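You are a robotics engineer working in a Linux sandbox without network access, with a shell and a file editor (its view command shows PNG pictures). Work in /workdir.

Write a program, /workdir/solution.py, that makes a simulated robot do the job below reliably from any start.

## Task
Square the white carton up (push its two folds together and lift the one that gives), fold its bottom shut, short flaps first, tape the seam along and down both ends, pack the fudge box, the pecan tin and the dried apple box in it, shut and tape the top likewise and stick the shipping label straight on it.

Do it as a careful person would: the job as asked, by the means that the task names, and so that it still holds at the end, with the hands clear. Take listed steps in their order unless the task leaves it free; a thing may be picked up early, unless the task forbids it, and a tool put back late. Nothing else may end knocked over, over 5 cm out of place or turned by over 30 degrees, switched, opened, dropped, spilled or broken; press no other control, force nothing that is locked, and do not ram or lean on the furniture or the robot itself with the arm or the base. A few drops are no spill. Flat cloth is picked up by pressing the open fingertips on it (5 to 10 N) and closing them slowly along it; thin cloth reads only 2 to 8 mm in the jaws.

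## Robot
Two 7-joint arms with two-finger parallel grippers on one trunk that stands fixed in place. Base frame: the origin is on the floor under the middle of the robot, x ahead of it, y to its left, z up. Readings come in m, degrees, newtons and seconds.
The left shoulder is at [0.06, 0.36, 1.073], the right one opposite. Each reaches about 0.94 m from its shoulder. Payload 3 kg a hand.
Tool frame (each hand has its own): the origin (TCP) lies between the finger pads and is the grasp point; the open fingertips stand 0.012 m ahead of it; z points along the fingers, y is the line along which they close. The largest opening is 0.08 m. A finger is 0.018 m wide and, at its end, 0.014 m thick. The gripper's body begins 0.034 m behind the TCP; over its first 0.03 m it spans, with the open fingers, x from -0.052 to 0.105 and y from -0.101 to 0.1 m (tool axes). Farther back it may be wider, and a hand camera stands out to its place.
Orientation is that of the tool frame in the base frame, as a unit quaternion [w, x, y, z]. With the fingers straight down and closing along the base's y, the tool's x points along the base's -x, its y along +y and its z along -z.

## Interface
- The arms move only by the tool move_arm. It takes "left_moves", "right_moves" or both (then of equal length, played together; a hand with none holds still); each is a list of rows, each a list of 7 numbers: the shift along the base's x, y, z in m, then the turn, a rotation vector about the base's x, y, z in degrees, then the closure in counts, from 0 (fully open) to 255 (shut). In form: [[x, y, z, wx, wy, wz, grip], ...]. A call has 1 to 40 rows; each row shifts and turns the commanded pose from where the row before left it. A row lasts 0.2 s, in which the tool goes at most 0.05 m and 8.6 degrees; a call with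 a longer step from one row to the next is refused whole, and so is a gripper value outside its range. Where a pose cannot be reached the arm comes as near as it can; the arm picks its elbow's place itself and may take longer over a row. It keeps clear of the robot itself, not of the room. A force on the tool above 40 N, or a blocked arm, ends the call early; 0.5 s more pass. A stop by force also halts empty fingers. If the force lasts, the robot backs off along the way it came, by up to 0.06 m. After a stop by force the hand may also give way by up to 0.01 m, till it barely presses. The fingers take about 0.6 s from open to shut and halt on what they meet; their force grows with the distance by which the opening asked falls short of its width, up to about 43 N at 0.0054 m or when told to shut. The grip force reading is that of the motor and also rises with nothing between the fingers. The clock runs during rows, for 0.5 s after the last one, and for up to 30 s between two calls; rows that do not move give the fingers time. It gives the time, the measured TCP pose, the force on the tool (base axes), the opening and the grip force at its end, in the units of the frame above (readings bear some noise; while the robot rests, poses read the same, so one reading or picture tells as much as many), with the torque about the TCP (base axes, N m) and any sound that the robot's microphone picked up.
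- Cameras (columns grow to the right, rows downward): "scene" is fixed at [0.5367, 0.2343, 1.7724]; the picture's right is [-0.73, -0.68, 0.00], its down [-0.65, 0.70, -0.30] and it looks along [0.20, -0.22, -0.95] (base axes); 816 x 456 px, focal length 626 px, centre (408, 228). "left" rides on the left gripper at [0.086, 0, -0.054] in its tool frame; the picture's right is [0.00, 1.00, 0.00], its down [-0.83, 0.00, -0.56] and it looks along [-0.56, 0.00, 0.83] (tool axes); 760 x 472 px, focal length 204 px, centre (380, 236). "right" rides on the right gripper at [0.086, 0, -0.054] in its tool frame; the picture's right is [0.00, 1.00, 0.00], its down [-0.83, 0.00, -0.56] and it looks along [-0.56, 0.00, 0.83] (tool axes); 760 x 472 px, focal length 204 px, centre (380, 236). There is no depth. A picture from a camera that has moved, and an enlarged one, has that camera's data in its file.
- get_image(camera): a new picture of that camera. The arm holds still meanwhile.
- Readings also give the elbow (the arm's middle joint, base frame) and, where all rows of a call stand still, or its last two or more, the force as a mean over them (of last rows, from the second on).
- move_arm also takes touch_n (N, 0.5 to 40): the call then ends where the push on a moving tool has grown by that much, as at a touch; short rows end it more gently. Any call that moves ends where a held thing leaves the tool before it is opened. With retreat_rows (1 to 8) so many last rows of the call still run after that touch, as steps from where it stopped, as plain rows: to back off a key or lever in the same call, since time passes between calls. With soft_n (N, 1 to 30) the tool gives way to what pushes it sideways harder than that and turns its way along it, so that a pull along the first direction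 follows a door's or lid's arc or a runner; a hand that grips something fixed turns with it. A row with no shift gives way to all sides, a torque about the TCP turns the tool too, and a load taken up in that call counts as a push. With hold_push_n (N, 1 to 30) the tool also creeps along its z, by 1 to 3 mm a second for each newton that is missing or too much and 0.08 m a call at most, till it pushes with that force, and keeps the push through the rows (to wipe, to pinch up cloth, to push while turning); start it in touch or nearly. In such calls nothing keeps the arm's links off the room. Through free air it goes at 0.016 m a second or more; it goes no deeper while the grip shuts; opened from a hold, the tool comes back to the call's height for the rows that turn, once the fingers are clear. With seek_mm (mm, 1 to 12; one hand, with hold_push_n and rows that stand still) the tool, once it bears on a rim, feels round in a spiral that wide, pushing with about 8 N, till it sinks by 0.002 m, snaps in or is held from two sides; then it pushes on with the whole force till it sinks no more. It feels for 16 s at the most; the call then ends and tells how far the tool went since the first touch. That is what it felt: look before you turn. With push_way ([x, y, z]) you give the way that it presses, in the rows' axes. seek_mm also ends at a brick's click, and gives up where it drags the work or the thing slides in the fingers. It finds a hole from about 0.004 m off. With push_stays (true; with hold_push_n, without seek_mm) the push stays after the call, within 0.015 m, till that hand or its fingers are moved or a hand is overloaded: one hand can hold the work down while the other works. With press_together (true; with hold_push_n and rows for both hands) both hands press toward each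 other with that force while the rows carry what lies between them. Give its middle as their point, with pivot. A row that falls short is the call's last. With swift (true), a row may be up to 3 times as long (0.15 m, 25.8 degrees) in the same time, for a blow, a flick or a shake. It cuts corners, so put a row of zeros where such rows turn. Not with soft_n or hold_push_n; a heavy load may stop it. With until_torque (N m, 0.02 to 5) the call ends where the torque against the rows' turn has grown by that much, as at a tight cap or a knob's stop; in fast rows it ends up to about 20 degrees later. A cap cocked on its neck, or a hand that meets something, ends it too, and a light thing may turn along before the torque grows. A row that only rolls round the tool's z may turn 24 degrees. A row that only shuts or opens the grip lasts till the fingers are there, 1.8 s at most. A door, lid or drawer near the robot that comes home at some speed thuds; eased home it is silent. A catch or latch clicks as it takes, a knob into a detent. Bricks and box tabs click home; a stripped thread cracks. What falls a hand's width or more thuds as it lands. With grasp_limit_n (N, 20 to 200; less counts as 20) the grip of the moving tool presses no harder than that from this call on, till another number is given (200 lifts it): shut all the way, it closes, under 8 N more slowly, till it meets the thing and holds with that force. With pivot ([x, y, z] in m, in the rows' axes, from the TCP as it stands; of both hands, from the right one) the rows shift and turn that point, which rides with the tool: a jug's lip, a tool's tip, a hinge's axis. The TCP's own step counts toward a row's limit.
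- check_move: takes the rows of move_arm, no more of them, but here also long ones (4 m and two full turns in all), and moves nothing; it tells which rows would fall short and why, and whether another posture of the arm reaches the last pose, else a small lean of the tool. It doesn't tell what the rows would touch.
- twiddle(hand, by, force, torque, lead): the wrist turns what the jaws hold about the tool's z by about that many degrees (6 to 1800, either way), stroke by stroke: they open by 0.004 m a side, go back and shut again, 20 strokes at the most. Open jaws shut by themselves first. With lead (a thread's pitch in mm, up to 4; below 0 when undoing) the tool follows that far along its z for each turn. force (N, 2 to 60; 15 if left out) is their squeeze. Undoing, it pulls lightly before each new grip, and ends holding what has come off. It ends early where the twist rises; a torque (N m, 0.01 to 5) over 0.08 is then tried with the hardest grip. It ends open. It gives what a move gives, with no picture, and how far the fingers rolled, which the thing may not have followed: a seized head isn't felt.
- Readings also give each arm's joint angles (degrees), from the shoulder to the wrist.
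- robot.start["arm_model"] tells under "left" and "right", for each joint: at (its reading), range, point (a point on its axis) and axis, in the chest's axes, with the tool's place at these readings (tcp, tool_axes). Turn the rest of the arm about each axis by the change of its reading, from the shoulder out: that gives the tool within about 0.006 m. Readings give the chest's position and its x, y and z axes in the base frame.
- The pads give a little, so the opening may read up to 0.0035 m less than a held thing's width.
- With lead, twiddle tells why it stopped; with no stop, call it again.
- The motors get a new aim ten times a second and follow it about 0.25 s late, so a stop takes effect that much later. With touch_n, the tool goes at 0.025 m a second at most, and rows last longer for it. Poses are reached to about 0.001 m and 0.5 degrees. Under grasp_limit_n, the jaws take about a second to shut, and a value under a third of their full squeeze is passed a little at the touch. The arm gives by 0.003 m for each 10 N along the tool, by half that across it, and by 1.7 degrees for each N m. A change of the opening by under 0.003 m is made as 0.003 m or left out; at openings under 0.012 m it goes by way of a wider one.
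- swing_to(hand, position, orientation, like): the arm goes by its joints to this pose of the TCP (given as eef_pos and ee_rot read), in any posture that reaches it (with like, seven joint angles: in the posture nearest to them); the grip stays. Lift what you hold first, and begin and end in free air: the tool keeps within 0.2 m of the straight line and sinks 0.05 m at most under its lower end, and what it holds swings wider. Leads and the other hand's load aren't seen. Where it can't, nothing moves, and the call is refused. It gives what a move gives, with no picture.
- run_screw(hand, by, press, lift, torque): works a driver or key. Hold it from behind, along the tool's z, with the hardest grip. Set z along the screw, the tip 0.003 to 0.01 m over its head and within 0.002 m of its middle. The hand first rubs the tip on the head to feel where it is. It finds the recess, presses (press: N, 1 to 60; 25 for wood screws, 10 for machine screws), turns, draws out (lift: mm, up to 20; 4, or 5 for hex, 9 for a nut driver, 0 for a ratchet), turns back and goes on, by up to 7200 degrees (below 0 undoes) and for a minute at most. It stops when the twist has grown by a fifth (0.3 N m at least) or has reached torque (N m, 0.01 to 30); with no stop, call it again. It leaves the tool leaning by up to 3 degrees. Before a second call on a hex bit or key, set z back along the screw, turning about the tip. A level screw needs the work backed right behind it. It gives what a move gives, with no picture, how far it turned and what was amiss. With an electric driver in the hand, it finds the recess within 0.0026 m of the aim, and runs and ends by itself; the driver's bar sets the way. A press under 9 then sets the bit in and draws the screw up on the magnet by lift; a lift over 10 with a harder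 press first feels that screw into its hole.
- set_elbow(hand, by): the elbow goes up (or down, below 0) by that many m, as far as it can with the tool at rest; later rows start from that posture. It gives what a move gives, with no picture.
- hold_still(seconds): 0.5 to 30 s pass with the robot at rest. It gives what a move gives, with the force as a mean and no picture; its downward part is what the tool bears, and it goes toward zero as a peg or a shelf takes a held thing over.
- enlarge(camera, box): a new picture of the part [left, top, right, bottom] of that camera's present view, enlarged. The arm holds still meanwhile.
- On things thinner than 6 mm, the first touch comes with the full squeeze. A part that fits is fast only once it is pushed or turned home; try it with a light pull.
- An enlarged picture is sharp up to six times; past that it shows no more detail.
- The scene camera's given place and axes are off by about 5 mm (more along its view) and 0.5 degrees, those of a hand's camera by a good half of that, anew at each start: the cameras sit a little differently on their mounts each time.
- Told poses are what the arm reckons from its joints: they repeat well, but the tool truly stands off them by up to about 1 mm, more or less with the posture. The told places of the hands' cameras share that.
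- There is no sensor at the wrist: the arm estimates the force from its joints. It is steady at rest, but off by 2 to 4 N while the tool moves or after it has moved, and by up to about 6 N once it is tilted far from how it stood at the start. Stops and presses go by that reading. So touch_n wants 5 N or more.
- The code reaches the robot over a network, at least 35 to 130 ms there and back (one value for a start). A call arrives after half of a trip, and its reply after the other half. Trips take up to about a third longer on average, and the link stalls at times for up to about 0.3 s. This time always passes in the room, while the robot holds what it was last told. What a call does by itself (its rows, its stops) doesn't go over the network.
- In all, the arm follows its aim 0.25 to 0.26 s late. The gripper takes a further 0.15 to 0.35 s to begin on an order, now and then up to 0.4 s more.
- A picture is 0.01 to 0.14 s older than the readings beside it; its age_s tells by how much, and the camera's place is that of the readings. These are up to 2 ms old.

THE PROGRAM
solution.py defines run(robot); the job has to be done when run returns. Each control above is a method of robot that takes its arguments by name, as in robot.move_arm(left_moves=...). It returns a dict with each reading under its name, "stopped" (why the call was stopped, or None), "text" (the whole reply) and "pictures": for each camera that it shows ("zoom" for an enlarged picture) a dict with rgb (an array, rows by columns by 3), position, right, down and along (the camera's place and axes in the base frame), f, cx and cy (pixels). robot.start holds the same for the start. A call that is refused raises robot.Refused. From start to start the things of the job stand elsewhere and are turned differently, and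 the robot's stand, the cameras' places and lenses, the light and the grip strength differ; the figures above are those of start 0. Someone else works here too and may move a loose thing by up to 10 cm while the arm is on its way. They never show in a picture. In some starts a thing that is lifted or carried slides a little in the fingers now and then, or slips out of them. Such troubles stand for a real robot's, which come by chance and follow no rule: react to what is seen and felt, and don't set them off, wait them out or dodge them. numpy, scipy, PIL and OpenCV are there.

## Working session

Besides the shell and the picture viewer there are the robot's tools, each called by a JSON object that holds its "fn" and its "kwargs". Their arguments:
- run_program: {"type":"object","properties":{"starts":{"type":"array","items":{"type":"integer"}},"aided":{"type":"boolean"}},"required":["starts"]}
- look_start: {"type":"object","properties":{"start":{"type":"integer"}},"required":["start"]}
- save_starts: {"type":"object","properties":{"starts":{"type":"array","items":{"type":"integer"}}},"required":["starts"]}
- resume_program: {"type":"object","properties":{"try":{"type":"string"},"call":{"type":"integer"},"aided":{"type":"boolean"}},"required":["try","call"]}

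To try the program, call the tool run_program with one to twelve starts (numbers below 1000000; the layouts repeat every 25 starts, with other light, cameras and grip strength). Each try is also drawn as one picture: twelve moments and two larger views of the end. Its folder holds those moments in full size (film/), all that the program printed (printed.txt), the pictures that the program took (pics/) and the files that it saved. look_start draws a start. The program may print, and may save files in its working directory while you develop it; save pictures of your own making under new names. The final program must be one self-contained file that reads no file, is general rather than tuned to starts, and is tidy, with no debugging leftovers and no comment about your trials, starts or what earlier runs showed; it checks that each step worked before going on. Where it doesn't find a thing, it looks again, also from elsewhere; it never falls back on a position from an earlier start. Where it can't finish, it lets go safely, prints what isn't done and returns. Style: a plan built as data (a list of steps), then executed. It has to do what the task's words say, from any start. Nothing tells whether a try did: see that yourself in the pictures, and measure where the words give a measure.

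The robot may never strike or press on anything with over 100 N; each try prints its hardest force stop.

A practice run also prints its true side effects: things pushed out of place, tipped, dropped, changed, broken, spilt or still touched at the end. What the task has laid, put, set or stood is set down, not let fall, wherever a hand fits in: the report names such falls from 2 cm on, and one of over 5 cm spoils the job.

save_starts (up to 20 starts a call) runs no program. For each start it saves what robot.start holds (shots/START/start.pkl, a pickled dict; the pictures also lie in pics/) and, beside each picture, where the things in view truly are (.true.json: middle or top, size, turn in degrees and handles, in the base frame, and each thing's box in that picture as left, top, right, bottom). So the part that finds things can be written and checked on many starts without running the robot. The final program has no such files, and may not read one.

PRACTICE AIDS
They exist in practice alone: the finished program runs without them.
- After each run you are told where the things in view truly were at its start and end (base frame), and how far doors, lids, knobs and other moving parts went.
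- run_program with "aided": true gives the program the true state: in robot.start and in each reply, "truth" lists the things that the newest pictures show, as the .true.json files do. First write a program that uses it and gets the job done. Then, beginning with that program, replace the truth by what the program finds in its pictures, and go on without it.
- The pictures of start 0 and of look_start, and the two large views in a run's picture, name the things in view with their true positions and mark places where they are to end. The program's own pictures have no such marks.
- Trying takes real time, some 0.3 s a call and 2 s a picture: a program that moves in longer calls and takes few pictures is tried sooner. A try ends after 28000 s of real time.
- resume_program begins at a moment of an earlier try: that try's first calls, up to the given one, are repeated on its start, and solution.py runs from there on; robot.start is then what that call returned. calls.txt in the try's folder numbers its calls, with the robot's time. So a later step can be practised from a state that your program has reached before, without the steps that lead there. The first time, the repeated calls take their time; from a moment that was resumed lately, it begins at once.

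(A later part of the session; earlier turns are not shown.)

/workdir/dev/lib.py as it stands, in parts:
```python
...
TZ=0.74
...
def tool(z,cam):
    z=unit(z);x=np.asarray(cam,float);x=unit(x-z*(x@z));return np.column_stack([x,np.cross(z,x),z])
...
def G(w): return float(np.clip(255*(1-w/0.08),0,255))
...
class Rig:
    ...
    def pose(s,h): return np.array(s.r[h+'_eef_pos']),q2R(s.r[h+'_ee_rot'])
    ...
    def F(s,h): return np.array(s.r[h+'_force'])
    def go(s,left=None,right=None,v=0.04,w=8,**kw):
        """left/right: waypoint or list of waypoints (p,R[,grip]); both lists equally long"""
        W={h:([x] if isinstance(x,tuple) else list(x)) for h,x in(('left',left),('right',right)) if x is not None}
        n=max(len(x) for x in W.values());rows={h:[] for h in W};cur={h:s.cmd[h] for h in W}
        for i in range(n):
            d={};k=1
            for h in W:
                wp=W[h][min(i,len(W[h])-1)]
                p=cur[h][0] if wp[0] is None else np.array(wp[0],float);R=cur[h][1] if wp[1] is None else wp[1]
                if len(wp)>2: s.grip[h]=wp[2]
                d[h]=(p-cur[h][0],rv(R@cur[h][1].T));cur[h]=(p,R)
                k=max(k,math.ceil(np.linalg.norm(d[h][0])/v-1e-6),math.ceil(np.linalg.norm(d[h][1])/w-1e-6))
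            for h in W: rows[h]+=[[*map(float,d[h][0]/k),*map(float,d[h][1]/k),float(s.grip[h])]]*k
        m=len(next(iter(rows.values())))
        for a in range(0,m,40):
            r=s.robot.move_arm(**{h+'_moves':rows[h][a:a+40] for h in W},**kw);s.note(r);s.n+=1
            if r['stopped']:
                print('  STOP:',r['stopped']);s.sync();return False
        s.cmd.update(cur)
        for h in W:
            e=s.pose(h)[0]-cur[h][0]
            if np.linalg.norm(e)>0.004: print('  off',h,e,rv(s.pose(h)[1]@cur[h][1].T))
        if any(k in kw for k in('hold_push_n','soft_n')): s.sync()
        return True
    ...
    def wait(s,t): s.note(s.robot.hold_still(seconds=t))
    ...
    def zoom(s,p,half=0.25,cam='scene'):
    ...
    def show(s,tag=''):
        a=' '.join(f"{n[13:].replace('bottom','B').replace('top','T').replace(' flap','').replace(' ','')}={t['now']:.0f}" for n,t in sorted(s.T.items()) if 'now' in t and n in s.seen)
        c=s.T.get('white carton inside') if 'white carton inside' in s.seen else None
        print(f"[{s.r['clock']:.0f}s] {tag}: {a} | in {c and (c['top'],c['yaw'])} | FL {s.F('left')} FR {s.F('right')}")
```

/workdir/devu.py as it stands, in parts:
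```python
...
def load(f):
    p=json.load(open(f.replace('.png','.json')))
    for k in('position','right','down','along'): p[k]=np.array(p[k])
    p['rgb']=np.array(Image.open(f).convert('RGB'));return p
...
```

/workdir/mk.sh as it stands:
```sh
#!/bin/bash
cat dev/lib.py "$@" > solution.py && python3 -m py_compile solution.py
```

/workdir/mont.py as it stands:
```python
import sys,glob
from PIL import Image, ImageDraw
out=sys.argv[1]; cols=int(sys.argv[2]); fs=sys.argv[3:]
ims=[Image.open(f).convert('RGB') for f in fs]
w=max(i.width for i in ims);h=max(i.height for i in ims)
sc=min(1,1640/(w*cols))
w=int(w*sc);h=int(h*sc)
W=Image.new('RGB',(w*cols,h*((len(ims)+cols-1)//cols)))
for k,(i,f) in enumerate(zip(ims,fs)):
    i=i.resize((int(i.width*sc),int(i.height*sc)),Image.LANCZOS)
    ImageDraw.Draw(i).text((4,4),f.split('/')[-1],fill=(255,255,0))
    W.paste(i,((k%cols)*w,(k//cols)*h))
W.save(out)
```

```bash
cd /workdir; d=$(ls -d runs/* | tail -1); grep -v -e chest -e elbow -e torque $d/printed.txt; python3 mont.py v/a.png 2 $d/pics/*zoom*.png
```

```text
[0s] start: backB=0 backwall=178 frontB=0 frontT=0 leftB=0 leftT=0 leftwall=2 rightB=-0 | in ([0.684, 0.22, 0.818], -93.0) | FL [0. 0. 0.] FR [0. 0. 0.]
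  STOP: stopped in row 1 (left hand): the force on the tool changed by as much as was asked; the commanded pose now lies on the row's line, as far along as the tool got
clock: 4.9
left_eef_pos: [0.7346, 0.3526, 0.7608]
left_ee_rot: [0.15, 0.026, 0.988, 0.002]
left_force: [-3.4, 0.7, 0.0]
left_gripper_width: 0.0
left_grasp_force: 25.1
left_joint angles: [0.4, 45.1, 0.2, 108.0, -0.3, 9.7, -2.2]
right_eef_pos: [0.7126, -0.0672, 0.7704]
right_ee_rot: [0.15, 0.025, 0.988, -0.005]
right_force: [-0.5, -0.1, 0.7]
right_gripper_width: 0.0
right_grasp_force: 25.9
right_joint angles: [26.2, 49.1, -2.3, 96.3, -18.3, 20.3, 44.2]
left joints allow a turn about the tool's z of: [250.0, -160.0]
stopped in row 1 (left hand): the force on the tool changed by as much as was asked; the commanded pose now lies on the row's line, as far along as the tool got
clock: 6.5
left_eef_pos: [0.7348, 0.3524, 0.7613]
left_ee_rot: [0.151, 0.025, 0.988, -0.001]
left_force: [-3.9, 0.4, -1.5]
left_mean force: [-3.86, 0.49, -0.94]
left_gripper_width: 0.0
left_grasp_force: 25.3
left_joint angles: [0.0, 45.0, 0.6, 108.1, -0.1, 9.5, -2.4]
right_eef_pos: [0.7127, -0.0671, 0.7703]
right_ee_rot: [0.15, 0.025, 0.988, -0.005]
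right_force: [-0.4, 0.0, 0.5]
right_mean force: [-0.4, -0.1, 0.62]
right_gripper_width: 0.0
right_grasp_force: 26.2
right_joint angles: [26.2, 49.1, -2.3, 96.3, -18.3, 20.3, 44.2]
clock: 7.2
left_eef_pos: [0.7355, 0.3521, 0.7639]
left_ee_rot: [0.149, 0.028, 0.988, -0.011]
left_force: [-2.7, 1.1, -1.8]
left_gripper_width: 0.0
left_grasp_force: 25.6
left_joint angles: [-1.9, 44.8, 2.5, 108.0, 0.2, 10.1, -3.9]
right_eef_pos: [0.7132, -0.0673, 0.7636]
right_ee_rot: [0.15, 0.025, 0.988, -0.005]
right_force: [0.5, 0.5, 0.9]
right_gripper_width: 0.0
right_grasp_force: 26.2
right_joint angles: [26.3, 50.0, -2.5, 95.8, -18.3, 19.9, 44.3]
left joints allow a turn about the tool's z of: [250.0, -160.0]
right joints allow a turn about the tool's z of: [120.0, -280.0]
[9s] near: backB=0 backwall=178 frontB=0 frontT=0 leftB=0 leftT=0 leftwall=2 rightB=-0 rightwall=2 | in ([0.684, 0.22, 0.819], -93.0) | FL [-0.5  1.5 -1.3] FR [ 0.7 -1.7  0. ]
[ 0.0001 -0.0004  0.0004]
[10s] push: backB=0 backwall=178 frontB=0 frontT=0 leftB=0 leftT=0 leftwall=2 rightB=-0 rightwall=2 | in ([0.684, 0.223, 0.818], -93.0) | FL [-0.6  1.5 -1.3] FR [ 1.6 -1.3  0. ]
[-0.     -0.0003  0.0002] [-0.0004 -0.0002  0.0001]
[10s] push: backB=0 backwall=178 frontB=0 frontT=0 leftB=0 leftT=0 leftwall=2 rightB=-0 rightwall=2 | in ([0.685, 0.225, 0.818], -93.0) | FL [-0.6  1.5 -1.2] FR [ 0.7 -0.7  1.3]
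[-0.     -0.0003  0.0003] [-0.0001  0.0003  0.0002]
[11s] push: backB=0 backwall=178 frontB=0 frontT=0 leftB=0 leftT=0 leftwall=2 rightB=-0 rightwall=2 | in ([0.685, 0.226, 0.819], -93.0) | FL [-0.6  1.5 -1.3] FR [ 0.  -1.   1.7]
[ 0.0001 -0.0003  0.0002] [ 0.0004 -0.0007  0.    ]
[12s] push: backB=0 backwall=178 frontB=0 frontT=0 leftB=0 leftT=0 leftwall=2 rightB=-0 rightwall=2 | in ([0.685, 0.228, 0.818], -93.0) | FL [-0.5  1.5 -1.3] FR [ 1.1 -0.4  1.5]
[-0.     -0.0003  0.0003] [ 0.0002 -0.0007  0.0002]
[13s] th5: backB=0 backwall=178 frontB=0 frontT=0 leftB=0 leftT=0 leftwall=2 rightB=-0 rightwall=2 | in ([0.685, 0.228, 0.818], -93.0) | FL [-0.6  1.4 -2.2] FR [ 1.2 -0.2 -0.2]
[14s] th10: backB=0 backwall=178 frontB=0 frontT=0 leftB=0 leftT=0 leftwall=2 rightB=-0 rightwall=2 | in ([0.685, 0.228, 0.818], -93.0) | FL [-0.7  1.4 -2.2] FR [ 1.6  1.3 -0.2]
[15s] th15: backB=0 backwall=178 frontB=0 frontT=0 leftB=0 leftT=0 leftwall=2 rightB=-0 rightwall=2 | in ([0.685, 0.228, 0.818], -93.0) | FL [-0.3  1.3 -2.2] FR [ 1.2 -0.6  0.1]
[16s] th20: backB=0 backwall=178 frontB=0 frontT=0 leftB=0 leftT=0 leftwall=2 rightB=-0 rightwall=2 | in ([0.685, 0.228, 0.818], -93.0) | FL [-0.3  1.3 -2.2] FR [ 0.3 -2.2 -0.4]
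[18s] th30: backB=0 backwall=178 frontB=0 frontT=0 leftB=0 leftT=0 leftwall=2 rightB=-0 rightwall=2 | in ([0.685, 0.228, 0.818], -93.0) | FL [-0.1  1.1 -2.4] FR [ 0.1 -0.6 -1.8]
[20s] th40: backB=0 backwall=178 frontB=0 frontT=0 leftB=0 leftT=0 leftwall=2 rightB=-0 rightwall=2 | in ([0.685, 0.228, 0.818], -93.0) | FL [-0.1  0.9 -2.4] FR [ 0.7 -0.7  0.4]
[21s] th50: backB=0 backwall=178 frontB=0 frontT=0 leftB=0 leftT=0 leftwall=2 rightB=-0 rightwall=2 | in ([0.685, 0.228, 0.818], -93.0) | FL [ 0.   1.  -2.5] FR [ 1.1 -0.4 -0.4]
[24s] released: backB=0 backwall=178 frontB=0 frontT=0 leftB=0 leftT=0 leftwall=2 rightB=-0 rightwall=2 | in ([0.685, 0.228, 0.818], -93.0) | FL [-1.5 -0.7 -1.3] FR [-1.2  0.5 -0.2]
[27s] 3s: backB=0 backwall=178 frontB=0 frontT=0 leftB=0 leftT=0 leftwall=2 rightB=-0 rightwall=2 | in ([0.685, 0.228, 0.818], -93.0) | FL [-1.5 -0.7 -1.3] FR [-1.1  0.4 -0.2]
```

View /workdir/v/a.png

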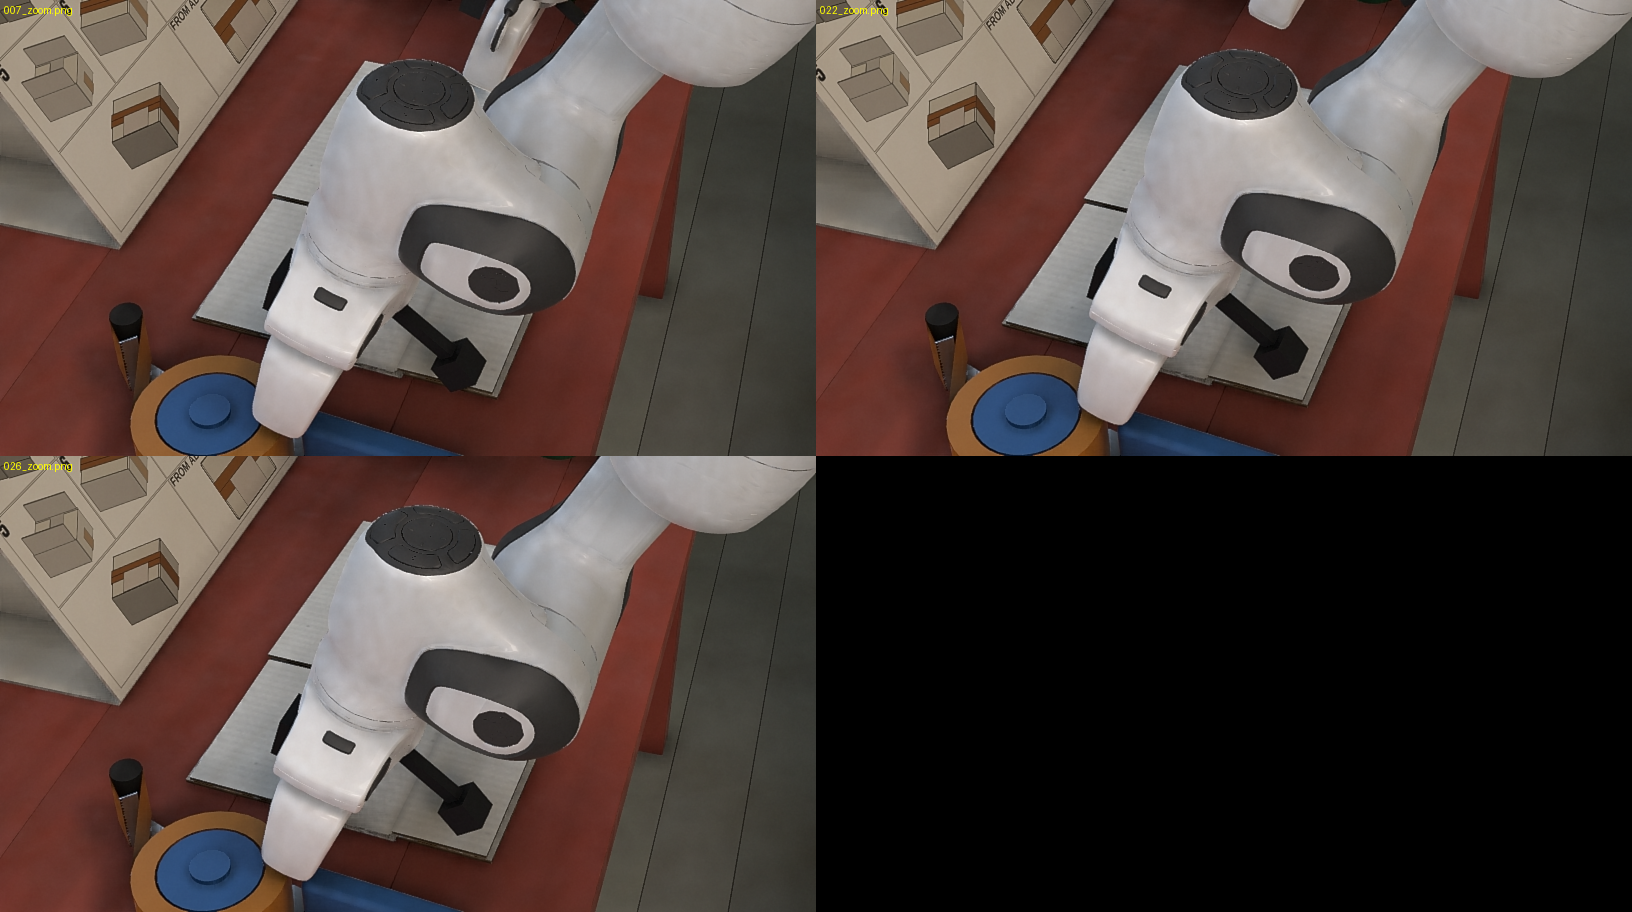

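{"fn": "save_starts", "kwargs": {"starts": [37,62,87,112,137,162]}}

```text
shots/37: start.pkl, pics/000_scene.true.json, pics/000_right.true.json, pics/000_left.true.json
shots/62: start.pkl, pics/000_scene.true.json, pics/000_right.true.json, pics/000_left.true.json
shots/87: start.pkl, pics/000_scene.true.json, pics/000_right.true.json, pics/000_left.true.json
shots/112: start.pkl, pics/000_scene.true.json, pics/000_right.true.json, pics/000_left.true.json
shots/137: start.pkl, pics/000_scene.true.json, pics/000_right.true.json, pics/000_left.true.json
shots/162: start.pkl, pics/000_scene.true.json, pics/000_right.true.json, pics/000_left.true.json
```

```bash
cd /workdir; python3 -c "
import pickle
for s in (37,62,87,112,137,162):
    d=pickle.load(open(f'shots/{s}/start.pkl','rb'));print(s,d['pictures']['scene']['position'],d['pictures']['scene']['f'],d['left_eef_pos'])
"
```

```text
37 [0.6261 0.1666 1.7889] 540.2 [0.6222, 0.2757, 1.0892]
62 [0.6014 0.2314 1.7653] 532.8 [0.5671, 0.266, 1.0868]
87 [ 0.4542 -0.2725  1.7849] 377.9 [0.5946, 0.1724, 1.029]
112 [ 0.5557 -0.0381  1.8197] 427.3 [0.6541, 0.2412, 1.0468]
137 [0.561  0.1892 1.7765] 549.2 [0.6178, 0.2854, 1.0602]
162 [ 0.5082 -0.215   1.8061] 343.5 [0.6663, 0.1837, 1.0791]
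```

```bash
cd /workdir; cat >> dev/lib.py <<'E'
import builtins,sys
_log=open('log.txt','w')
def print(*a,**k): builtins.print(*a,file=_log,flush=True)
def run(robot):
    try: main(robot)
    except Exception:
        import traceback;print(traceback.format_exc());builtins.print('EXC')
E
cat > last.sh <<'E'
#!/bin/bash
# prints the log of the last run and makes a montage of its zoom pictures
d=$(ls -d runs/* | sort -t/ -k2 -n | tail -1); echo $d $(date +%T); cat $d/log.txt
fs=$(ls $d/pics/*zoom*.png 2>/dev/null | tail -${2:-12}); [ -n "$fs" ] && python3 mont.py v/a.png ${1:-3} $fs; true
E
chmod +x last.sh
cat > dev/e1.py <<'E'
def main(robot):
    g=Rig(robot)
    t=g.T['white carton inside'];a=np.radians(t['yaw']);u=-np.array([np.cos(a),np.sin(a),0]);v=np.cross(u,Z)
    C=np.array(t['top'])+v*0.044;C[2]=TZ
    P=lambda a,b,c:C+a*u+b*v+c*Z
    g.go(left=(P(.135,0,.15),tool(-Z,-v),255),right=(P(-.285,0,.15),tool(-Z,-v),255))
    RL=tool(-Z*np.cos(.3)+v*np.sin(.3),-v);RR=tool(-Z*np.cos(.3)+v*np.sin(.3),-v)
    g.go(left=(P(.135,0,.03),RL),right=(P(-.285,0,.03),RR))
    g.go(left=(P(.135,0,0.0),RL),touch_n=6);print(g.pose('left')[0],g.F('left'))
    g.wait(1);print(g.pose('left')[0],g.F('left'))
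    zl=g.pose('left')[0][2]-TZ
    g.go(left=(P(.135,0,zl+.002),RL),right=(P(-.285,0,zl+.002),RR));print(g.pose('left')[0],g.F('left'))
    g.go(left=(P(.126,0,zl+.002),RL),right=(P(-.276,0,zl+.002),RR),v=.004);g.show('near');print(g.pose('left')[0]-g.cmd['left'][0])
    for k in range(4):
        g.go(right=(P(-.274+k*.002,0,zl+.002),RR),v=.004);g.show('push');print(g.pose('left')[0]-g.cmd['left'][0],g.pose('right')[0]-g.cmd['right'][0])
    for th in(5,10,15,20,30,40,50):
        g.go(right=(P(-.11-.15*np.cos(np.radians(th))-.008,0,zl+.002+.15*np.sin(np.radians(th))),RR),v=.006);g.show(f'th{th}')
    g.zoom(P(-.07,0,0),.35)
    g.go(right=(g.cmd['right'][0]-u*.08+Z*.03,None),v=.01);g.show('released')
    g.wait(3);g.show('3s')
    g.zoom(P(-.07,0,0),.35)
E
./mk.sh dev/e1.py
```

```text
(no output)
```

{"fn": "run_program", "kwargs": {"starts": [37], "aided": true}}

```text
start 37: the program ran to its end; ended at 29 s after 21 calls; force stops 1, the hardest at 40 N; side effects: none; picture: runs/007_start37/film.png
truly, at the start (base frame, m): fudge box middle [0.677, -0.237, 0.758], turned 3.0 degrees; white carton inside top [0.643, 0.178, 0.818], turned -89.0 degrees; pecan tin middle [0.507, -0.434, 0.771], turned -43.0 degrees; dried apple box middle [0.642, -0.367, 0.76], turned -29.0 degrees; shipping label middle [0.803, -0.216, 0.815], turned -115.0 degrees; white carton left bottom flap middle [0.602, 0.213, 0.748], turned to 0.0 degrees (shut 90.0, open 0.0); white carton left wall middle [0.687, 0.214, 0.748], turned to 2.0 degrees (shut 90.0, open 0.0); white carton front bottom flap middle [0.599, 0.177, 0.742], turned to 0.0 degrees (shut 90.0, open 0.0); white carton left top flap middle [0.772, 0.216, 0.748], turned to 0.0 degrees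 (shut 90.0, open 0.0); white carton front top flap middle [0.776, 0.18, 0.742], turned to 0.0 degrees (shut 90.0, open 0.0); white carton back bottom flap middle [0.601, 0.027, 0.751], turned to 0.0 degrees (shut 90.0, open 0.0); white carton back wall middle [0.69, 0.029, 0.751], turned to 178.0 degrees (shut 90.0, open 0.0); white carton back top flap middle [0.779, 0.031, 0.751], turned to 0.0 degrees (shut 90.0, open 0.0)
truly, at the end (base frame, m): fudge box middle [0.677, -0.237, 0.758], turned 3.0 degrees; white carton inside top [0.643, 0.177, 0.819], turned -89.0 degrees; pecan tin middle [0.507, -0.434, 0.771], turned -43.0 degrees; dried apple box middle [0.642, -0.367, 0.76], turned -29.0 degrees; shipping label middle [0.803, -0.216, 0.815], turned -115.0 degrees; white carton left wall middle [0.687, 0.213, 0.748], turned to 2.0 degrees (shut 90.0, open 0.0); white carton left bottom flap middle [0.602, 0.211, 0.748], turned to 0.2 degrees (shut 90.0, open 0.0); white carton left top flap middle [0.772, 0.214, 0.748], turned to 0.2 degrees (shut 90.0, open 0.0); white carton front bottom flap middle [0.599, 0.176, 0.742], turned to -0.0 degrees (shut 90.0, open 0.0); white carton front top flap middle [0.777, 0.179, 0.742], turned to -0.0 degrees (shut 90.0, open 0.0); white carton right wall middle [0.69, -0.008, 0.744], turned to 2.0 degrees (shut 90.0, open 0.0); white carton back wall middle [0.69, 0.028, 0.751], turned to 178.0 degrees (shut 90.0, open 0.0); white carton right bottom flap middle [0.606, -0.009, 0.744], turned to 0.1 degrees (shut 90.0, open 0.0); label feeder middle [0.826, -0.227, 0.777], turned -115.0 degrees; white carton back top flap middle [0.779, 0.029, 0.751], turned to 0.3 degrees (shut 90.0, open 0.0); white carton back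 bottom flap middle [0.601, 0.026, 0.751], turned to 0.3 degrees (shut 90.0, open 0.0)
truly, parts that move: white carton left bottom flap turns from 90 (shut) to 0 (open) degrees: 0 at the start, 0 to 0.2 on the way, 0.2 at the end; white carton left wall turns from 90 (shut) to 0 (open) degrees: 2 at the start, 2 to 9.9 on the way, 2 at the end; white carton front bottom flap turns from 90 (shut) to 0 (open) degrees: 0 at the start, 0 to 0 on the way, -0 at the end; white carton left top flap turns from 90 (shut) to 0 (open) degrees: 0 at the start, 0 to 0.2 on the way, 0.2 at the end; white carton front top flap turns from 90 (shut) to 0 (open) degrees: 0 at the start, 0 to 0 on the way, -0 at the end; white carton back bottom flap turns from 90 (shut) to 0 (open) degrees: 0 at the start, 0 to 0.3 on the way, 0.3 at the end; white carton back wall turns from 90 (shut) to 0 (open) degrees: 178 at the start, 170.1 to 178 on the way, 178 at the end; white carton back top flap turns from 90 (shut) to 0 (open) degrees: 0 at the start, 0 to 0.3 on the way, 0.3 at the end
```

```bash
cd /workdir; ./last.sh 2
```

```text
runs/007_start37 14:05:14
  STOP: stopped in row 1 (left hand): the force on the tool passed its limit at 40 N (the readings are from after the stop); the commanded pose is now the measured one
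[0.6836 0.3135 0.754 ] [2.6 0.4 1.9]
[0.6838 0.3135 0.754 ] [ 1.8 -0.1  2.1]
[0.6853 0.3134 0.7562] [2.1 1.1 0.7]
[10s] near: backB=0 backT=0 backwall=178 frontB=0 frontT=0 leftB=0 leftT=0 leftwall=2 | in ([0.643, 0.178, 0.818], -89.0) | FL [2.5 2.  0.5] FR [-1.3 -0.4  0. ]
[0.0005 0.0006 0.    ]
[11s] push: backB=0 backT=0 backwall=178 frontB=0 frontT=0 leftB=0 leftT=0 leftwall=2 | in ([0.643, 0.178, 0.818], -89.0) | FL [2.4 2.  0.6] FR [-1.6  0.4 -0.7]
[0.0005 0.0005 0.0001] [-0.0006 -0.0001 -0.0001]
[12s] push: backB=0 backT=0 backwall=178 frontB=0 frontT=0 leftB=0 leftT=0 leftwall=2 | in ([0.643, 0.179, 0.819], -89.0) | FL [2.6 2.  0.5] FR [-1.3 -0.5 -0.9]
[0.0005 0.0005 0.0001] [ 0.0002 -0.      0.0001]
[12s] push: backB=0 backT=0 backwall=178 frontB=0 frontT=0 leftB=0 leftT=0 leftwall=2 | in ([0.643, 0.181, 0.819], -89.0) | FL [2.4 3.4 0.5] FR [-1.  -1.7 -0.8]
[0.0005 0.0011 0.    ] [-0.0001 -0.0002  0.0001]
[13s] push: backB=0 backT=0 backwall=178 frontB=0 frontT=0 leftB=0 leftT=0 leftwall=2 | in ([0.643, 0.181, 0.819], -89.0) | FL [2.5 5.4 0.8] FR [-0.9 -4.8  0. ]
[ 0.0004  0.0013 -0.0001] [ 0.     -0.0018  0.0001]
[14s] th5: backB=0 backT=0 backwall=178 frontB=0 frontT=0 leftB=0 leftT=0 leftwall=2 | in ([0.643, 0.184, 0.822], -89.0) | FL [2.2 5.2 0. ] FR [-1.1 -3.3 -0.8]
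[16s] th10: backB=0 backT=0 backwall=178 frontB=0 frontT=0 leftB=0 leftT=0 leftwall=2 | in ([0.643, 0.188, 0.826], -89.0) | FL [2.4 6.2 0.6] FR [-1.1 -5.4 -1.9]
[17s] th15: backB=0 backT=0 backwall=178 frontB=0 frontT=0 leftB=0 leftT=0 leftwall=2 | in ([0.643, 0.191, 0.83], -89.0) | FL [2.6 7.  0.5] FR [-0.9 -6.3  0. ]
[18s] th20: backB=0 backT=0 backwall=178 frontB=0 frontT=0 leftB=0 leftT=0 leftwall=2 | in ([0.643, 0.195, 0.833], -89.0) | FL [2.3 8.5 0.8] FR [-0.4 -8.  -0.3]
  off right [ 0.0019 -0.0064  0.0008] [-0.4441  0.163  -0.3716]
[20s] th30: backB=0 backT=0 backwall=178 frontB=0 frontT=0 leftB=0 leftT=0 leftwall=2 | in ([0.643, 0.204, 0.839], -89.0) | FL [ 2.  12.8  0. ] FR [ -1.6 -14.7   0.8]
  off right [ 0.0029 -0.0115  0.0026] [-0.5403  0.1622 -0.502 ]
[21s] th40: backB=0 backT=0 backwall=178 frontB=0 frontT=0 leftB=0 leftT=0 leftwall=2 | in ([0.644, 0.214, 0.845], -89.0) | FL [ 1.7 17.8  1. ] FR [ -2.6 -23.3   4.6]
  off right [ 0.0043 -0.0161  0.0034] [-0.6193  0.1615 -0.7457]
[23s] th50: backB=0 backT=0 backwall=170 frontB=0 frontT=0 leftB=0 leftT=0 leftwall=10 | in ([0.644, 0.219, 0.845], -88.0) | FL [ 0.8 25.8  2. ] FR [ -1.3 -32.6   7.2]
[25s] released: backB=0 backT=0 backwall=178 frontB=-0 frontT=-0 leftB=0 leftT=0 leftwall=2 rightB=0 rightT=0 | in ([0.643, 0.177, 0.819], -89.0) | FL [2.2 1.2 1. ] FR [-1.2  0.5 -0.1]
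[29s] 3s: backB=0 backT=0 backwall=178 frontB=-0 frontT=-0 leftB=0 leftT=0 leftwall=2 rightB=0 rightT=0 | in ([0.643, 0.177, 0.819], -89.0) | FL [2.2 1.1 1.1] FR [-1.3  0.4 -0.3]
```

View /workdir/v/a.png

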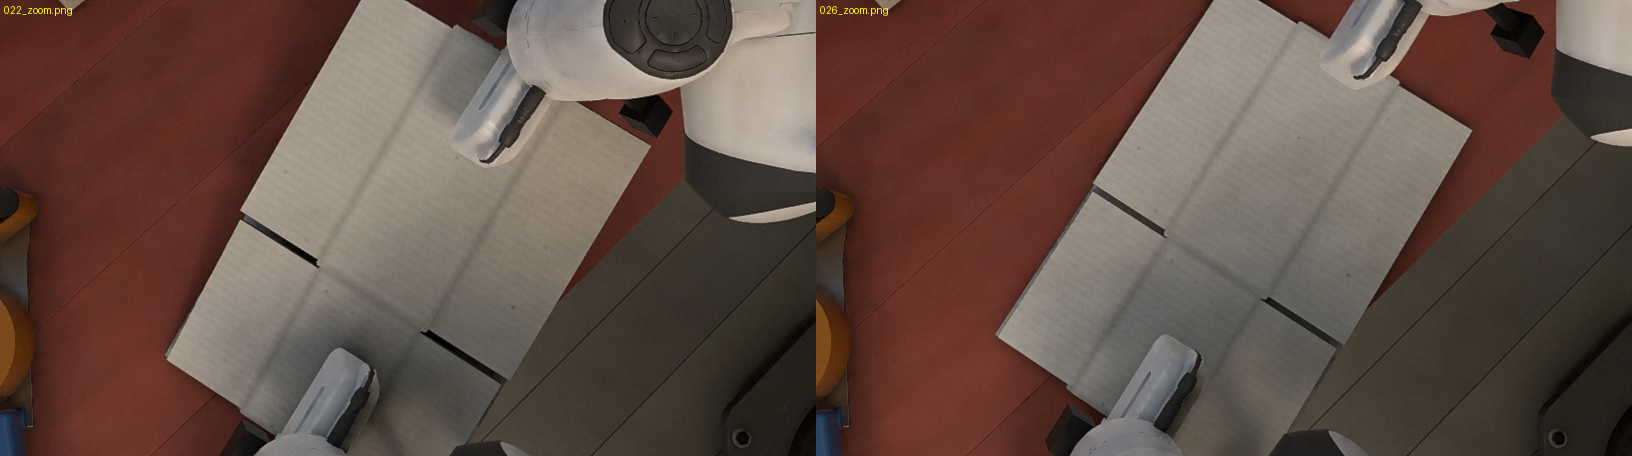

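```bash
cd /workdir; cat >> dev/lib.py <<'E'
def wall(g):
    t=g.T
    for n,f in(('white carton left wall',0),('white carton right wall',0),('white carton back wall',1)):
        if n in g.seen: return round(180-t[n]['now'] if f else t[n]['now'],1)
def frame0(g):
    t=g.T['white carton inside'];a=np.radians(t['yaw']);u=-np.array([np.cos(a),np.sin(a),0]);v=np.cross(u,Z)
    C=np.array(t['top'])+v*0.044;C[2]=TZ
    return u,v,lambda a,b,c:C+a*u+b*v+c*Z
E
cat > dev/e1.py <<'E'
def main(robot):
    g=Rig(robot);u,v,P=frame0(g)
    def sh(tag): print(tag,'wall',wall(g),'in',g.T['white carton inside']['top'],'FL',g.F('left'),'FR',g.F('right'),'eL',g.pose('left')[0]-g.cmd['left'][0],'eR',g.pose('right')[0]-g.cmd['right'][0])
    RL=tool(-Z*np.cos(.3)+v*np.sin(.3),-v);RR=tool(-Z*np.cos(.3)+v*np.sin(.3),-v)
    z=.016
    g.go(left=[(P(.135,0,.15),tool(-Z,-v),255),(P(.135,0,.03),RL)],right=[(P(-.285,0,.15),tool(-Z,-v),255),(P(-.285,0,.03),RR)])
    g.go(left=[(P(.135,0,z),RL),(P(.124,0,z),RL)],right=[(P(-.285,0,z),RR),(P(-.274,0,z),RR)],v=.004);sh('near')
    for k in range(1,12):
        ok=g.go(left=(P(.124-k*.0015,0,z),RL),right=(P(-.274+k*.0015,0,z),RR),v=.0015);sh(f'push{k}')
        if not ok or wall(g)>5 or abs(g.F('right')[1])>31: break
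    g.wait(2);sh('wait')
    for j in range(10):
        g.go(right=(g.cmd['right'][0]+Z*.004,None),v=.002);sh(f'lift{j}')
    g.zoom(P(-.07,0,0),.35)
E
./mk.sh dev/e1.py
```

```text
(no output)
```

{"fn": "run_program", "kwargs": {"starts": [37], "aided": true}}

```text
start 37: the program ran to its end; ended at 26 s after 25 calls; force stops 0; side effects: gift carton is still touched; gift carton right is still touched; gift carton back is still touched; gift carton left is still touched; picture: runs/008_start37/film.png
truly, at the start (base frame, m): fudge box middle [0.677, -0.237, 0.758], turned 3.0 degrees; white carton inside top [0.643, 0.178, 0.818], turned -89.0 degrees; pecan tin middle [0.507, -0.434, 0.771], turned -43.0 degrees; dried apple box middle [0.642, -0.367, 0.76], turned -29.0 degrees; shipping label middle [0.803, -0.216, 0.815], turned -115.0 degrees; white carton left bottom flap middle [0.602, 0.213, 0.748], turned to 0.0 degrees (shut 90.0, open 0.0); white carton left wall middle [0.687, 0.214, 0.748], turned to 2.0 degrees (shut 90.0, open 0.0); white carton front bottom flap middle [0.599, 0.177, 0.742], turned to 0.0 degrees (shut 90.0, open 0.0); white carton left top flap middle [0.772, 0.216, 0.748], turned to 0.0 degrees (shut 90.0, open 0.0); white carton front top flap middle [0.776, 0.18, 0.742], turned to 0.0 degrees (shut 90.0, open 0.0); white carton back bottom flap middle [0.601, 0.027, 0.751], turned to 0.0 degrees (shut 90.0, open 0.0); white carton back wall middle [0.69, 0.029, 0.751], turned to 178.0 degrees (shut 90.0, open 0.0); white carton back top flap middle [0.779, 0.031, 0.751], turned to 0.0 degrees (shut 90.0, open 0.0)
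truly, at the end (base frame, m): fudge box middle [0.677, -0.237, 0.758], turned 3.0 degrees; white carton inside top [0.644, 0.175, 0.818], turned -89.0 degrees; pecan tin middle [0.507, -0.434, 0.771], turned -43.0 degrees; dried apple box middle [0.642, -0.367, 0.76], turned -29.0 degrees; shipping label middle [0.803, -0.216, 0.815], turned -115.0 degrees; white carton left wall middle [0.688, 0.215, 0.768], turned to 17.6 degrees (shut 90.0, open 0.0); white carton right wall middle [0.692, -0.006, 0.765], turned to 17.6 degrees (shut 90.0, open 0.0); white carton left bottom flap middle [0.603, 0.213, 0.768], turned to 0.0 degrees (shut 90.0, open 0.0); white carton left top flap middle [0.773, 0.217, 0.768], turned to 0.0 degrees (shut 90.0, open 0.0); white carton right bottom flap middle [0.608, -0.008, 0.764], turned to -0.0 degrees (shut 90.0, open 0.0); white carton back wall middle [0.692, 0.033, 0.791], turned to 162.4 degrees (shut 90.0, open 0.0); white carton back bottom flap middle [0.603, 0.031, 0.791], turned to 0.0 degrees (shut 90.0, open 0.0); white carton front bottom flap middle [0.6, 0.174, 0.742], turned to 0.0 degrees (shut 90.0, open 0.0); white carton back top flap middle [0.78, 0.035, 0.791], turned to 0.0 degrees (shut 90.0, open 0.0); white carton front top flap middle [0.777, 0.178, 0.742], turned to 0.0 degrees (shut 90.0, open 0.0); label feeder middle [0.826, -0.227, 0.777], turned -115.0 degrees
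truly, parts that move: white carton left bottom flap turns from 90 (shut) to 0 (open) degrees: 0 at the start, 0 to 0 on the way, 0 at the end; white carton left wall turns from 90 (shut) to 0 (open) degrees: 2 at the start, 2 to 17.6 on the way, 17.6 at the end; white carton front bottom flap turns from 90 (shut) to 0 (open) degrees: 0 at the start, 0 to 0 on the way, 0 at the end; white carton left top flap turns from 90 (shut) to 0 (open) degrees: 0 at the start, 0 to 0 on the way, 0 at the end; white carton front top flap turns from 90 (shut) to 0 (open) degrees: 0 at the start, 0 to 0 on the way, 0 at the end; white carton back bottom flap turns from 90 (shut) to 0 (open) degrees: 0 at the start, 0 to 0 on the way, 0 at the end; white carton back wall turns from 90 (shut) to 0 (open) degrees: 178 at the start, 162.4 to 178 on the way, 162.4 at the end; white carton back top flap turns from 90 (shut) to 0 (open) degrees: 0 at the start, 0 to 0 on the way, 0 at the end
```

```bash
cd /workdir; ./last.sh 2
```

```text
runs/008_start37 14:07:19
near wall 2.0 in [0.643, 0.178, 0.818] FL [2.5 1.3 0.9] FR [-1.  -0.6 -0.6] eL [-0.0007 -0.0003  0.0003] eR [-0.0006 -0.0004 -0.0001]
push1 wall 2.0 in [0.643, 0.178, 0.819] FL [2.8 4.2 1.5] FR [-1.4 -1.9 -0.3] eL [-0.0006  0.0003  0.0005] eR [ 0.0002 -0.001   0.0003]
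push2 wall 2.0 in [0.643, 0.177, 0.819] FL [2.5 6.8 2. ] FR [-2.1 -5.   0.9] eL [-0.0004  0.0017  0.0011] eR [ 0.0001 -0.0024 -0.0001]
push3 wall 2.0 in [0.643, 0.178, 0.819] FL [2.3 9.2 2.4] FR [-2.6 -7.5  0.9] eL [-0.0005  0.003   0.0005] eR [ 0.0006 -0.0038  0.0004]
  off left [-0.0003  0.0044  0.0008] [ 0.2833 -0.1705  0.2009]
  off right [ 0.0008 -0.0051  0.0001] [-0.1193 -0.0608 -0.2071]
push4 wall 2.0 in [0.643, 0.178, 0.819] FL [ 2.6 11.5  3.1] FR [-2.5 -9.3  2. ] eL [-0.0003  0.0044  0.0008] eR [ 0.0008 -0.0051  0.0001]
  off left [-0.0004  0.0057  0.0009] [ 0.3956 -0.0563  0.2182]
  off right [ 0.0012 -0.0063  0.    ] [-0.1022 -0.0606 -0.3204]
push5 wall 2.0 in [0.643, 0.178, 0.819] FL [ 1.8 13.8  3.1] FR [ -2.  -12.3   2.2] eL [-0.0004  0.0057  0.0009] eR [ 0.0012 -0.0063  0.    ]
  off left [-0.0004  0.0071  0.0005] [ 0.3785 -0.0564  0.3315]
  off right [ 0.0013 -0.0078  0.0003] [-0.1983 -0.0615 -0.4508]
push6 wall 2.0 in [0.643, 0.178, 0.819] FL [ 2.3 15.8  2.5] FR [ -1.8 -14.3   2.1] eL [-0.0004  0.0071  0.0005] eR [ 0.0013 -0.0078  0.0003]
  off left [-0.0003  0.0084  0.001 ] [ 0.605  -0.0544  0.3657]
  off right [ 0.0018 -0.0094  0.0001] [-0.3116 -0.0624 -0.4679]
push7 wall 2.0 in [0.644, 0.178, 0.819] FL [ 1.8 20.   3. ] FR [ -2.5 -17.    2.4] eL [-0.0003  0.0084  0.001 ] eR [ 0.0018 -0.0094  0.0001]
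  off left [-0.0005  0.0097  0.001 ] [ 0.7183 -0.0535  0.3828]
  off right [ 0.0018 -0.0108  0.0005] [-0.4077 -0.0633 -0.5983]
push8 wall 2.0 in [0.644, 0.178, 0.819] FL [ 2.4 21.6  2.8] FR [ -1.4 -19.8   1.7] eL [-0.0005  0.0097  0.001 ] eR [ 0.0018 -0.0108  0.0005]
  off left [-0.0008  0.0099  0.0009] [ 0.605  -0.0544  0.3657]
  off right [ 0.0023 -0.0121  0.0005] [-0.4077 -0.0633 -0.5983]
push9 wall 2.0 in [0.644, 0.178, 0.818] FL [ 1.5 21.8  4.2] FR [ -2.5 -22.8   3.6] eL [-0.0008  0.0099  0.0009] eR [ 0.0023 -0.0121  0.0005]
  off left [-0.0006  0.0111  0.0009] [ 0.7012 -0.0536  0.4961]
  off right [ 0.0023 -0.0134  0.0005] [-0.5039 -0.0641 -0.7287]
push10 wall 2.0 in [0.644, 0.178, 0.818] FL [ 2.2 24.5  4.7] FR [ -2.2 -24.3   3.6] eL [-0.0006  0.0111  0.0009] eR [ 0.0023 -0.0134  0.0005]
  off left [-0.0007  0.0124  0.0009] [0.8135 0.0607 0.5134]
  off right [ 0.0029 -0.0141  0.0005] [-0.5039 -0.0641 -0.7287]
push11 wall 2.0 in [0.644, 0.178, 0.818] FL [ 0.9 25.6  4.5] FR [ -2.3 -25.7   4.2] eL [-0.0007  0.0124  0.0009] eR [ 0.0029 -0.0141  0.0005]
wait wall 2.0 in [0.644, 0.178, 0.818] FL [ 1.2 25.5  4.9] FR [ -1.9 -25.6   3.9] eL [-0.0006  0.0124  0.001 ] eR [ 0.003  -0.014   0.0005]
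  off right [ 0.0025 -0.0139 -0.0025] [-0.7133 -0.066  -0.8762]
lift0 wall 2.4 in [0.644, 0.179, 0.819] FL [ 1.8 25.7  4.6] FR [ -1.2 -25.9  -0.7] eL [-0.0004  0.0125  0.001 ] eR [ 0.0025 -0.0139 -0.0025]
  off right [ 0.0018 -0.0136 -0.0027] [-0.7133 -0.066  -0.8762]
lift1 wall 3.8 in [0.644, 0.179, 0.818] FL [ 0.9 25.9  5.3] FR [ -0.1 -24.8  -0.5] eL [-0.0004  0.0126  0.001 ] eR [ 0.0018 -0.0136 -0.0027]
  off right [ 0.0029 -0.0132 -0.0024] [-0.6182  0.0482 -0.7457]
lift2 wall 5.5 in [0.644, 0.179, 0.818] FL [ 1.5 25.8  5.3] FR [ -1.9 -24.2  -0.7] eL [-0.0003  0.0125  0.0011] eR [ 0.0029 -0.0132 -0.0024]
  off right [ 0.0021 -0.0124 -0.0018] [-0.6182  0.0482 -0.7457]
lift3 wall 7.3 in [0.644, 0.179, 0.818] FL [ 1.6 25.9  5.3] FR [ -0.2 -23.2   0.7] eL [-0.0003  0.0125  0.0011] eR [ 0.0021 -0.0124 -0.0018]
  off right [ 0.002  -0.0119 -0.0017] [-0.5221  0.049  -0.6153]
lift4 wall 8.8 in [0.644, 0.179, 0.818] FL [ 1.7 25.5  5.2] FR [ -1.6 -22.3  -0.4] eL [-0.0003  0.0124  0.0012] eR [ 0.002  -0.0119 -0.0017]
  off right [ 0.0021 -0.0114 -0.0013] [-0.5221  0.049  -0.6153]
lift5 wall 10.6 in [0.644, 0.179, 0.818] FL [ 1.7 25.6  5.5] FR [ -1.6 -22.2   0.9] eL [-0.0003  0.0124  0.0012] eR [ 0.0021 -0.0114 -0.0013]
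  off right [ 0.002  -0.012  -0.0009] [-0.5221  0.049  -0.6153]
lift6 wall 12.4 in [0.644, 0.177, 0.818] FL [ 2.7 26.9  4.1] FR [ -1.5 -24.2   0.2] eL [0.0001 0.0133 0.0016] eR [ 0.002  -0.012  -0.0009]
  off right [ 0.0025 -0.0115 -0.0006] [-0.5221  0.049  -0.6153]
lift7 wall 14.0 in [0.644, 0.177, 0.818] FL [ 2.7 26.3  4.5] FR [ -1.3 -22.9   1.1] eL [-0.      0.0131  0.0016] eR [ 0.0025 -0.0115 -0.0006]
  off right [ 0.002  -0.0112 -0.0003] [-0.4259  0.0498 -0.4849]
lift8 wall 15.8 in [0.644, 0.176, 0.818] FL [ 2.6 24.1  3.8] FR [ -1.8 -20.8   1.6] eL [-0.0003  0.0126  0.0017] eR [ 0.002  -0.0112 -0.0003]
  off right [ 0.0022 -0.0106  0.0004] [-0.4259  0.0498 -0.4849]
lift9 wall 17.6 in [0.644, 0.175, 0.818] FL [ 2.5 24.4  4.3] FR [ -2.3 -21.5   2.6] eL [-0.0003  0.0118  0.0015] eR [ 0.0022 -0.0106  0.0004]
```

```bash
cd /workdir; sed -i "s/if np.linalg.norm(e)>0.004: print/if np.linalg.norm(e)>0.02: print/" dev/lib.py; cat >> dev/lib.py <<'E'
def cs(d): return math.cos(math.radians(d))
def sn(d): return math.sin(math.radians(d))
E
cat > dev/e1.py <<'E'
def main(robot):
    g=Rig(robot);u,v,P=frame0(g)
    def sh(tag): print(f"{tag} wall {wall(g)} in {g.T['white carton inside']['top']} FL {g.F('left')} FR {g.F('right')} eL {(g.pose('left')[0]-g.cmd['left'][0])*1000} eR {(g.pose('right')[0]-g.cmd['right'][0])*1000}")
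    def L(a,z,t):   # inner tip edge at (a,z), leaning out by t
        R=tool(-Z*cs(t)-u*sn(t),-u);return (P(a,0,z)-R@np.array([.009,0,.012]),R,G(.03))
    def Rr(a,z,t):
        R=tool(-Z*cs(t)+u*sn(t),u);return (P(a,0,z)-R@np.array([.009,0,.012]),R,G(.03))
    g.go(left=[L(.125,.15,0),L(.125,.03,5)],right=[Rr(-.275,.15,0),Rr(-.275,.03,5)])
    g.go(left=[L(.125,.003,5),L(.112,.003,5)],right=[Rr(-.275,.003,5),Rr(-.262,.003,5)],v=.004);sh('near')
    d=.012
    g.go(left=L(.11-d,.003,5),right=Rr(-.26-0+d,.003,5),v=.002);sh('push')
    for th,d,tl,hl in((4,.012,5,.003),(10,.010,5,.003),(16,.006,8,.003),(25,.004,20,.005),(40,.003,35,.008),(55,.002,45,.012),(70,.002,55,.02),(80,.001,62,.02),(90,.001,65,.02)):
        off=hl/math.tan(math.radians(th))*(th>30)-0.0035*sn(th)
        g.go(left=L(.11-d-off,hl,tl),right=Rr(-.11-.15*cs(th)+d-.0035*sn(th),.003+(.15-.015)*sn(th),5),v=.002 if th<12 else .006,w=3);sh(f'th{th}')
    g.zoom(P(0,0,.07),.3)
    g.wait(2)
    g.go(right=(g.cmd['right'][0]-u*.03,None),v=.005);sh('back 3cm')
    g.go(right=(g.cmd['right'][0]-u*.03,None),v=.005);sh('back 6cm')
    g.go(right=(g.cmd['right'][0]-u*.08+Z*.03,None),v=.01);sh('released')
    g.wait(3);sh('3s')
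    g.wait(10);sh('13s')
    g.zoom(P(0,0,.07),.3)
E
./mk.sh dev/e1.py
```

```text
(no output)
```

{"fn": "run_program", "kwargs": {"starts": [37], "aided": true}}

```text
start 37: the program ran to its end; ended at 48 s after 20 calls; force stops 1, the hardest at 40 N; side effects: none; picture: runs/009_start37/film.png
truly, at the start (base frame, m): fudge box middle [0.677, -0.237, 0.758], turned 3.0 degrees; white carton inside top [0.643, 0.178, 0.818], turned -89.0 degrees; pecan tin middle [0.507, -0.434, 0.771], turned -43.0 degrees; dried apple box middle [0.642, -0.367, 0.76], turned -29.0 degrees; shipping label middle [0.803, -0.216, 0.815], turned -115.0 degrees; white carton left bottom flap middle [0.602, 0.213, 0.748], turned to 0.0 degrees (shut 90.0, open 0.0); white carton left wall middle [0.687, 0.214, 0.748], turned to 2.0 degrees (shut 90.0, open 0.0); white carton front bottom flap middle [0.599, 0.177, 0.742], turned to 0.0 degrees (shut 90.0, open 0.0); white carton left top flap middle [0.772, 0.216, 0.748], turned to 0.0 degrees (shut 90.0, open 0.0); white carton front top flap middle [0.776, 0.18, 0.742], turned to 0.0 degrees (shut 90.0, open 0.0); white carton back bottom flap middle [0.601, 0.027, 0.751], turned to 0.0 degrees (shut 90.0, open 0.0); white carton back wall middle [0.69, 0.029, 0.751], turned to 178.0 degrees (shut 90.0, open 0.0); white carton back top flap middle [0.779, 0.031, 0.751], turned to 0.0 degrees (shut 90.0, open 0.0)
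truly, at the end (base frame, m): white carton middle [0.693, 0.181, 0.742], turned -89.0 degrees; fudge box middle [0.677, -0.237, 0.758], turned 3.0 degrees; white carton inside top [0.648, 0.18, 0.818], turned -89.0 degrees; pecan tin middle [0.507, -0.434, 0.771], turned -43.0 degrees; dried apple box middle [0.642, -0.367, 0.76], turned -29.0 degrees; shipping label middle [0.803, -0.216, 0.815], turned -115.0 degrees; white carton left wall middle [0.692, 0.217, 0.759], turned to 10.7 degrees (shut 90.0, open 0.0); white carton left bottom flap middle [0.607, 0.216, 0.759], turned to 0.0 degrees (shut 90.0, open 0.0); white carton left top flap middle [0.777, 0.219, 0.759], turned to 0.0 degrees (shut 90.0, open 0.0); white carton front bottom flap middle [0.604, 0.179, 0.742], turned to 0.3 degrees (shut 90.0, open 0.0); white carton front top flap middle [0.782, 0.183, 0.742], turned to 0.8 degrees (shut 90.0, open 0.0); white carton back wall middle [0.696, 0.033, 0.773], turned to 169.3 degrees (shut 90.0, open 0.0); white carton back bottom flap middle [0.607, 0.032, 0.773], turned to 0.0 degrees (shut 90.0, open 0.0); white carton back top flap middle [0.785, 0.035, 0.773], turned to 0.0 degrees (shut 90.0, open 0.0); label feeder middle [0.826, -0.227, 0.777], turned -115.0 degrees; blue tape gun middle [0.921, 0.409, 0.769], turned -44.0 degrees
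truly, parts that move: white carton left bottom flap turns from 90 (shut) to 0 (open) degrees: 0 at the start, 0 to 0 on the way, 0 at the end; white carton left wall turns from 90 (shut) to 0 (open) degrees: 2 at the start, 2 to 10.7 on the way, 10.7 at the end; white carton front bottom flap turns from 90 (shut) to 0 (open) degrees: 0 at the start, 0 to 0.3 on the way, 0.3 at the end; white carton left top flap turns from 90 (shut) to 0 (open) degrees: 0 at the start, 0 to 0 on the way, 0 at the end; white carton front top flap turns from 90 (shut) to 0 (open) degrees: 0 at the start, 0 to 0.8 on the way, 0.8 at the end; white carton back bottom flap turns from 90 (shut) to 0 (open) degrees: 0 at the start, 0 to 0 on the way, 0 at the end; white carton back wall turns from 90 (shut) to 0 (open) degrees: 178 at the start, 169.3 to 178 on the way, 169.3 at the end; white carton back top flap turns from 90 (shut) to 0 (open) degrees: 0 at the start, 0 to 0 on the way, 0 at the end
```

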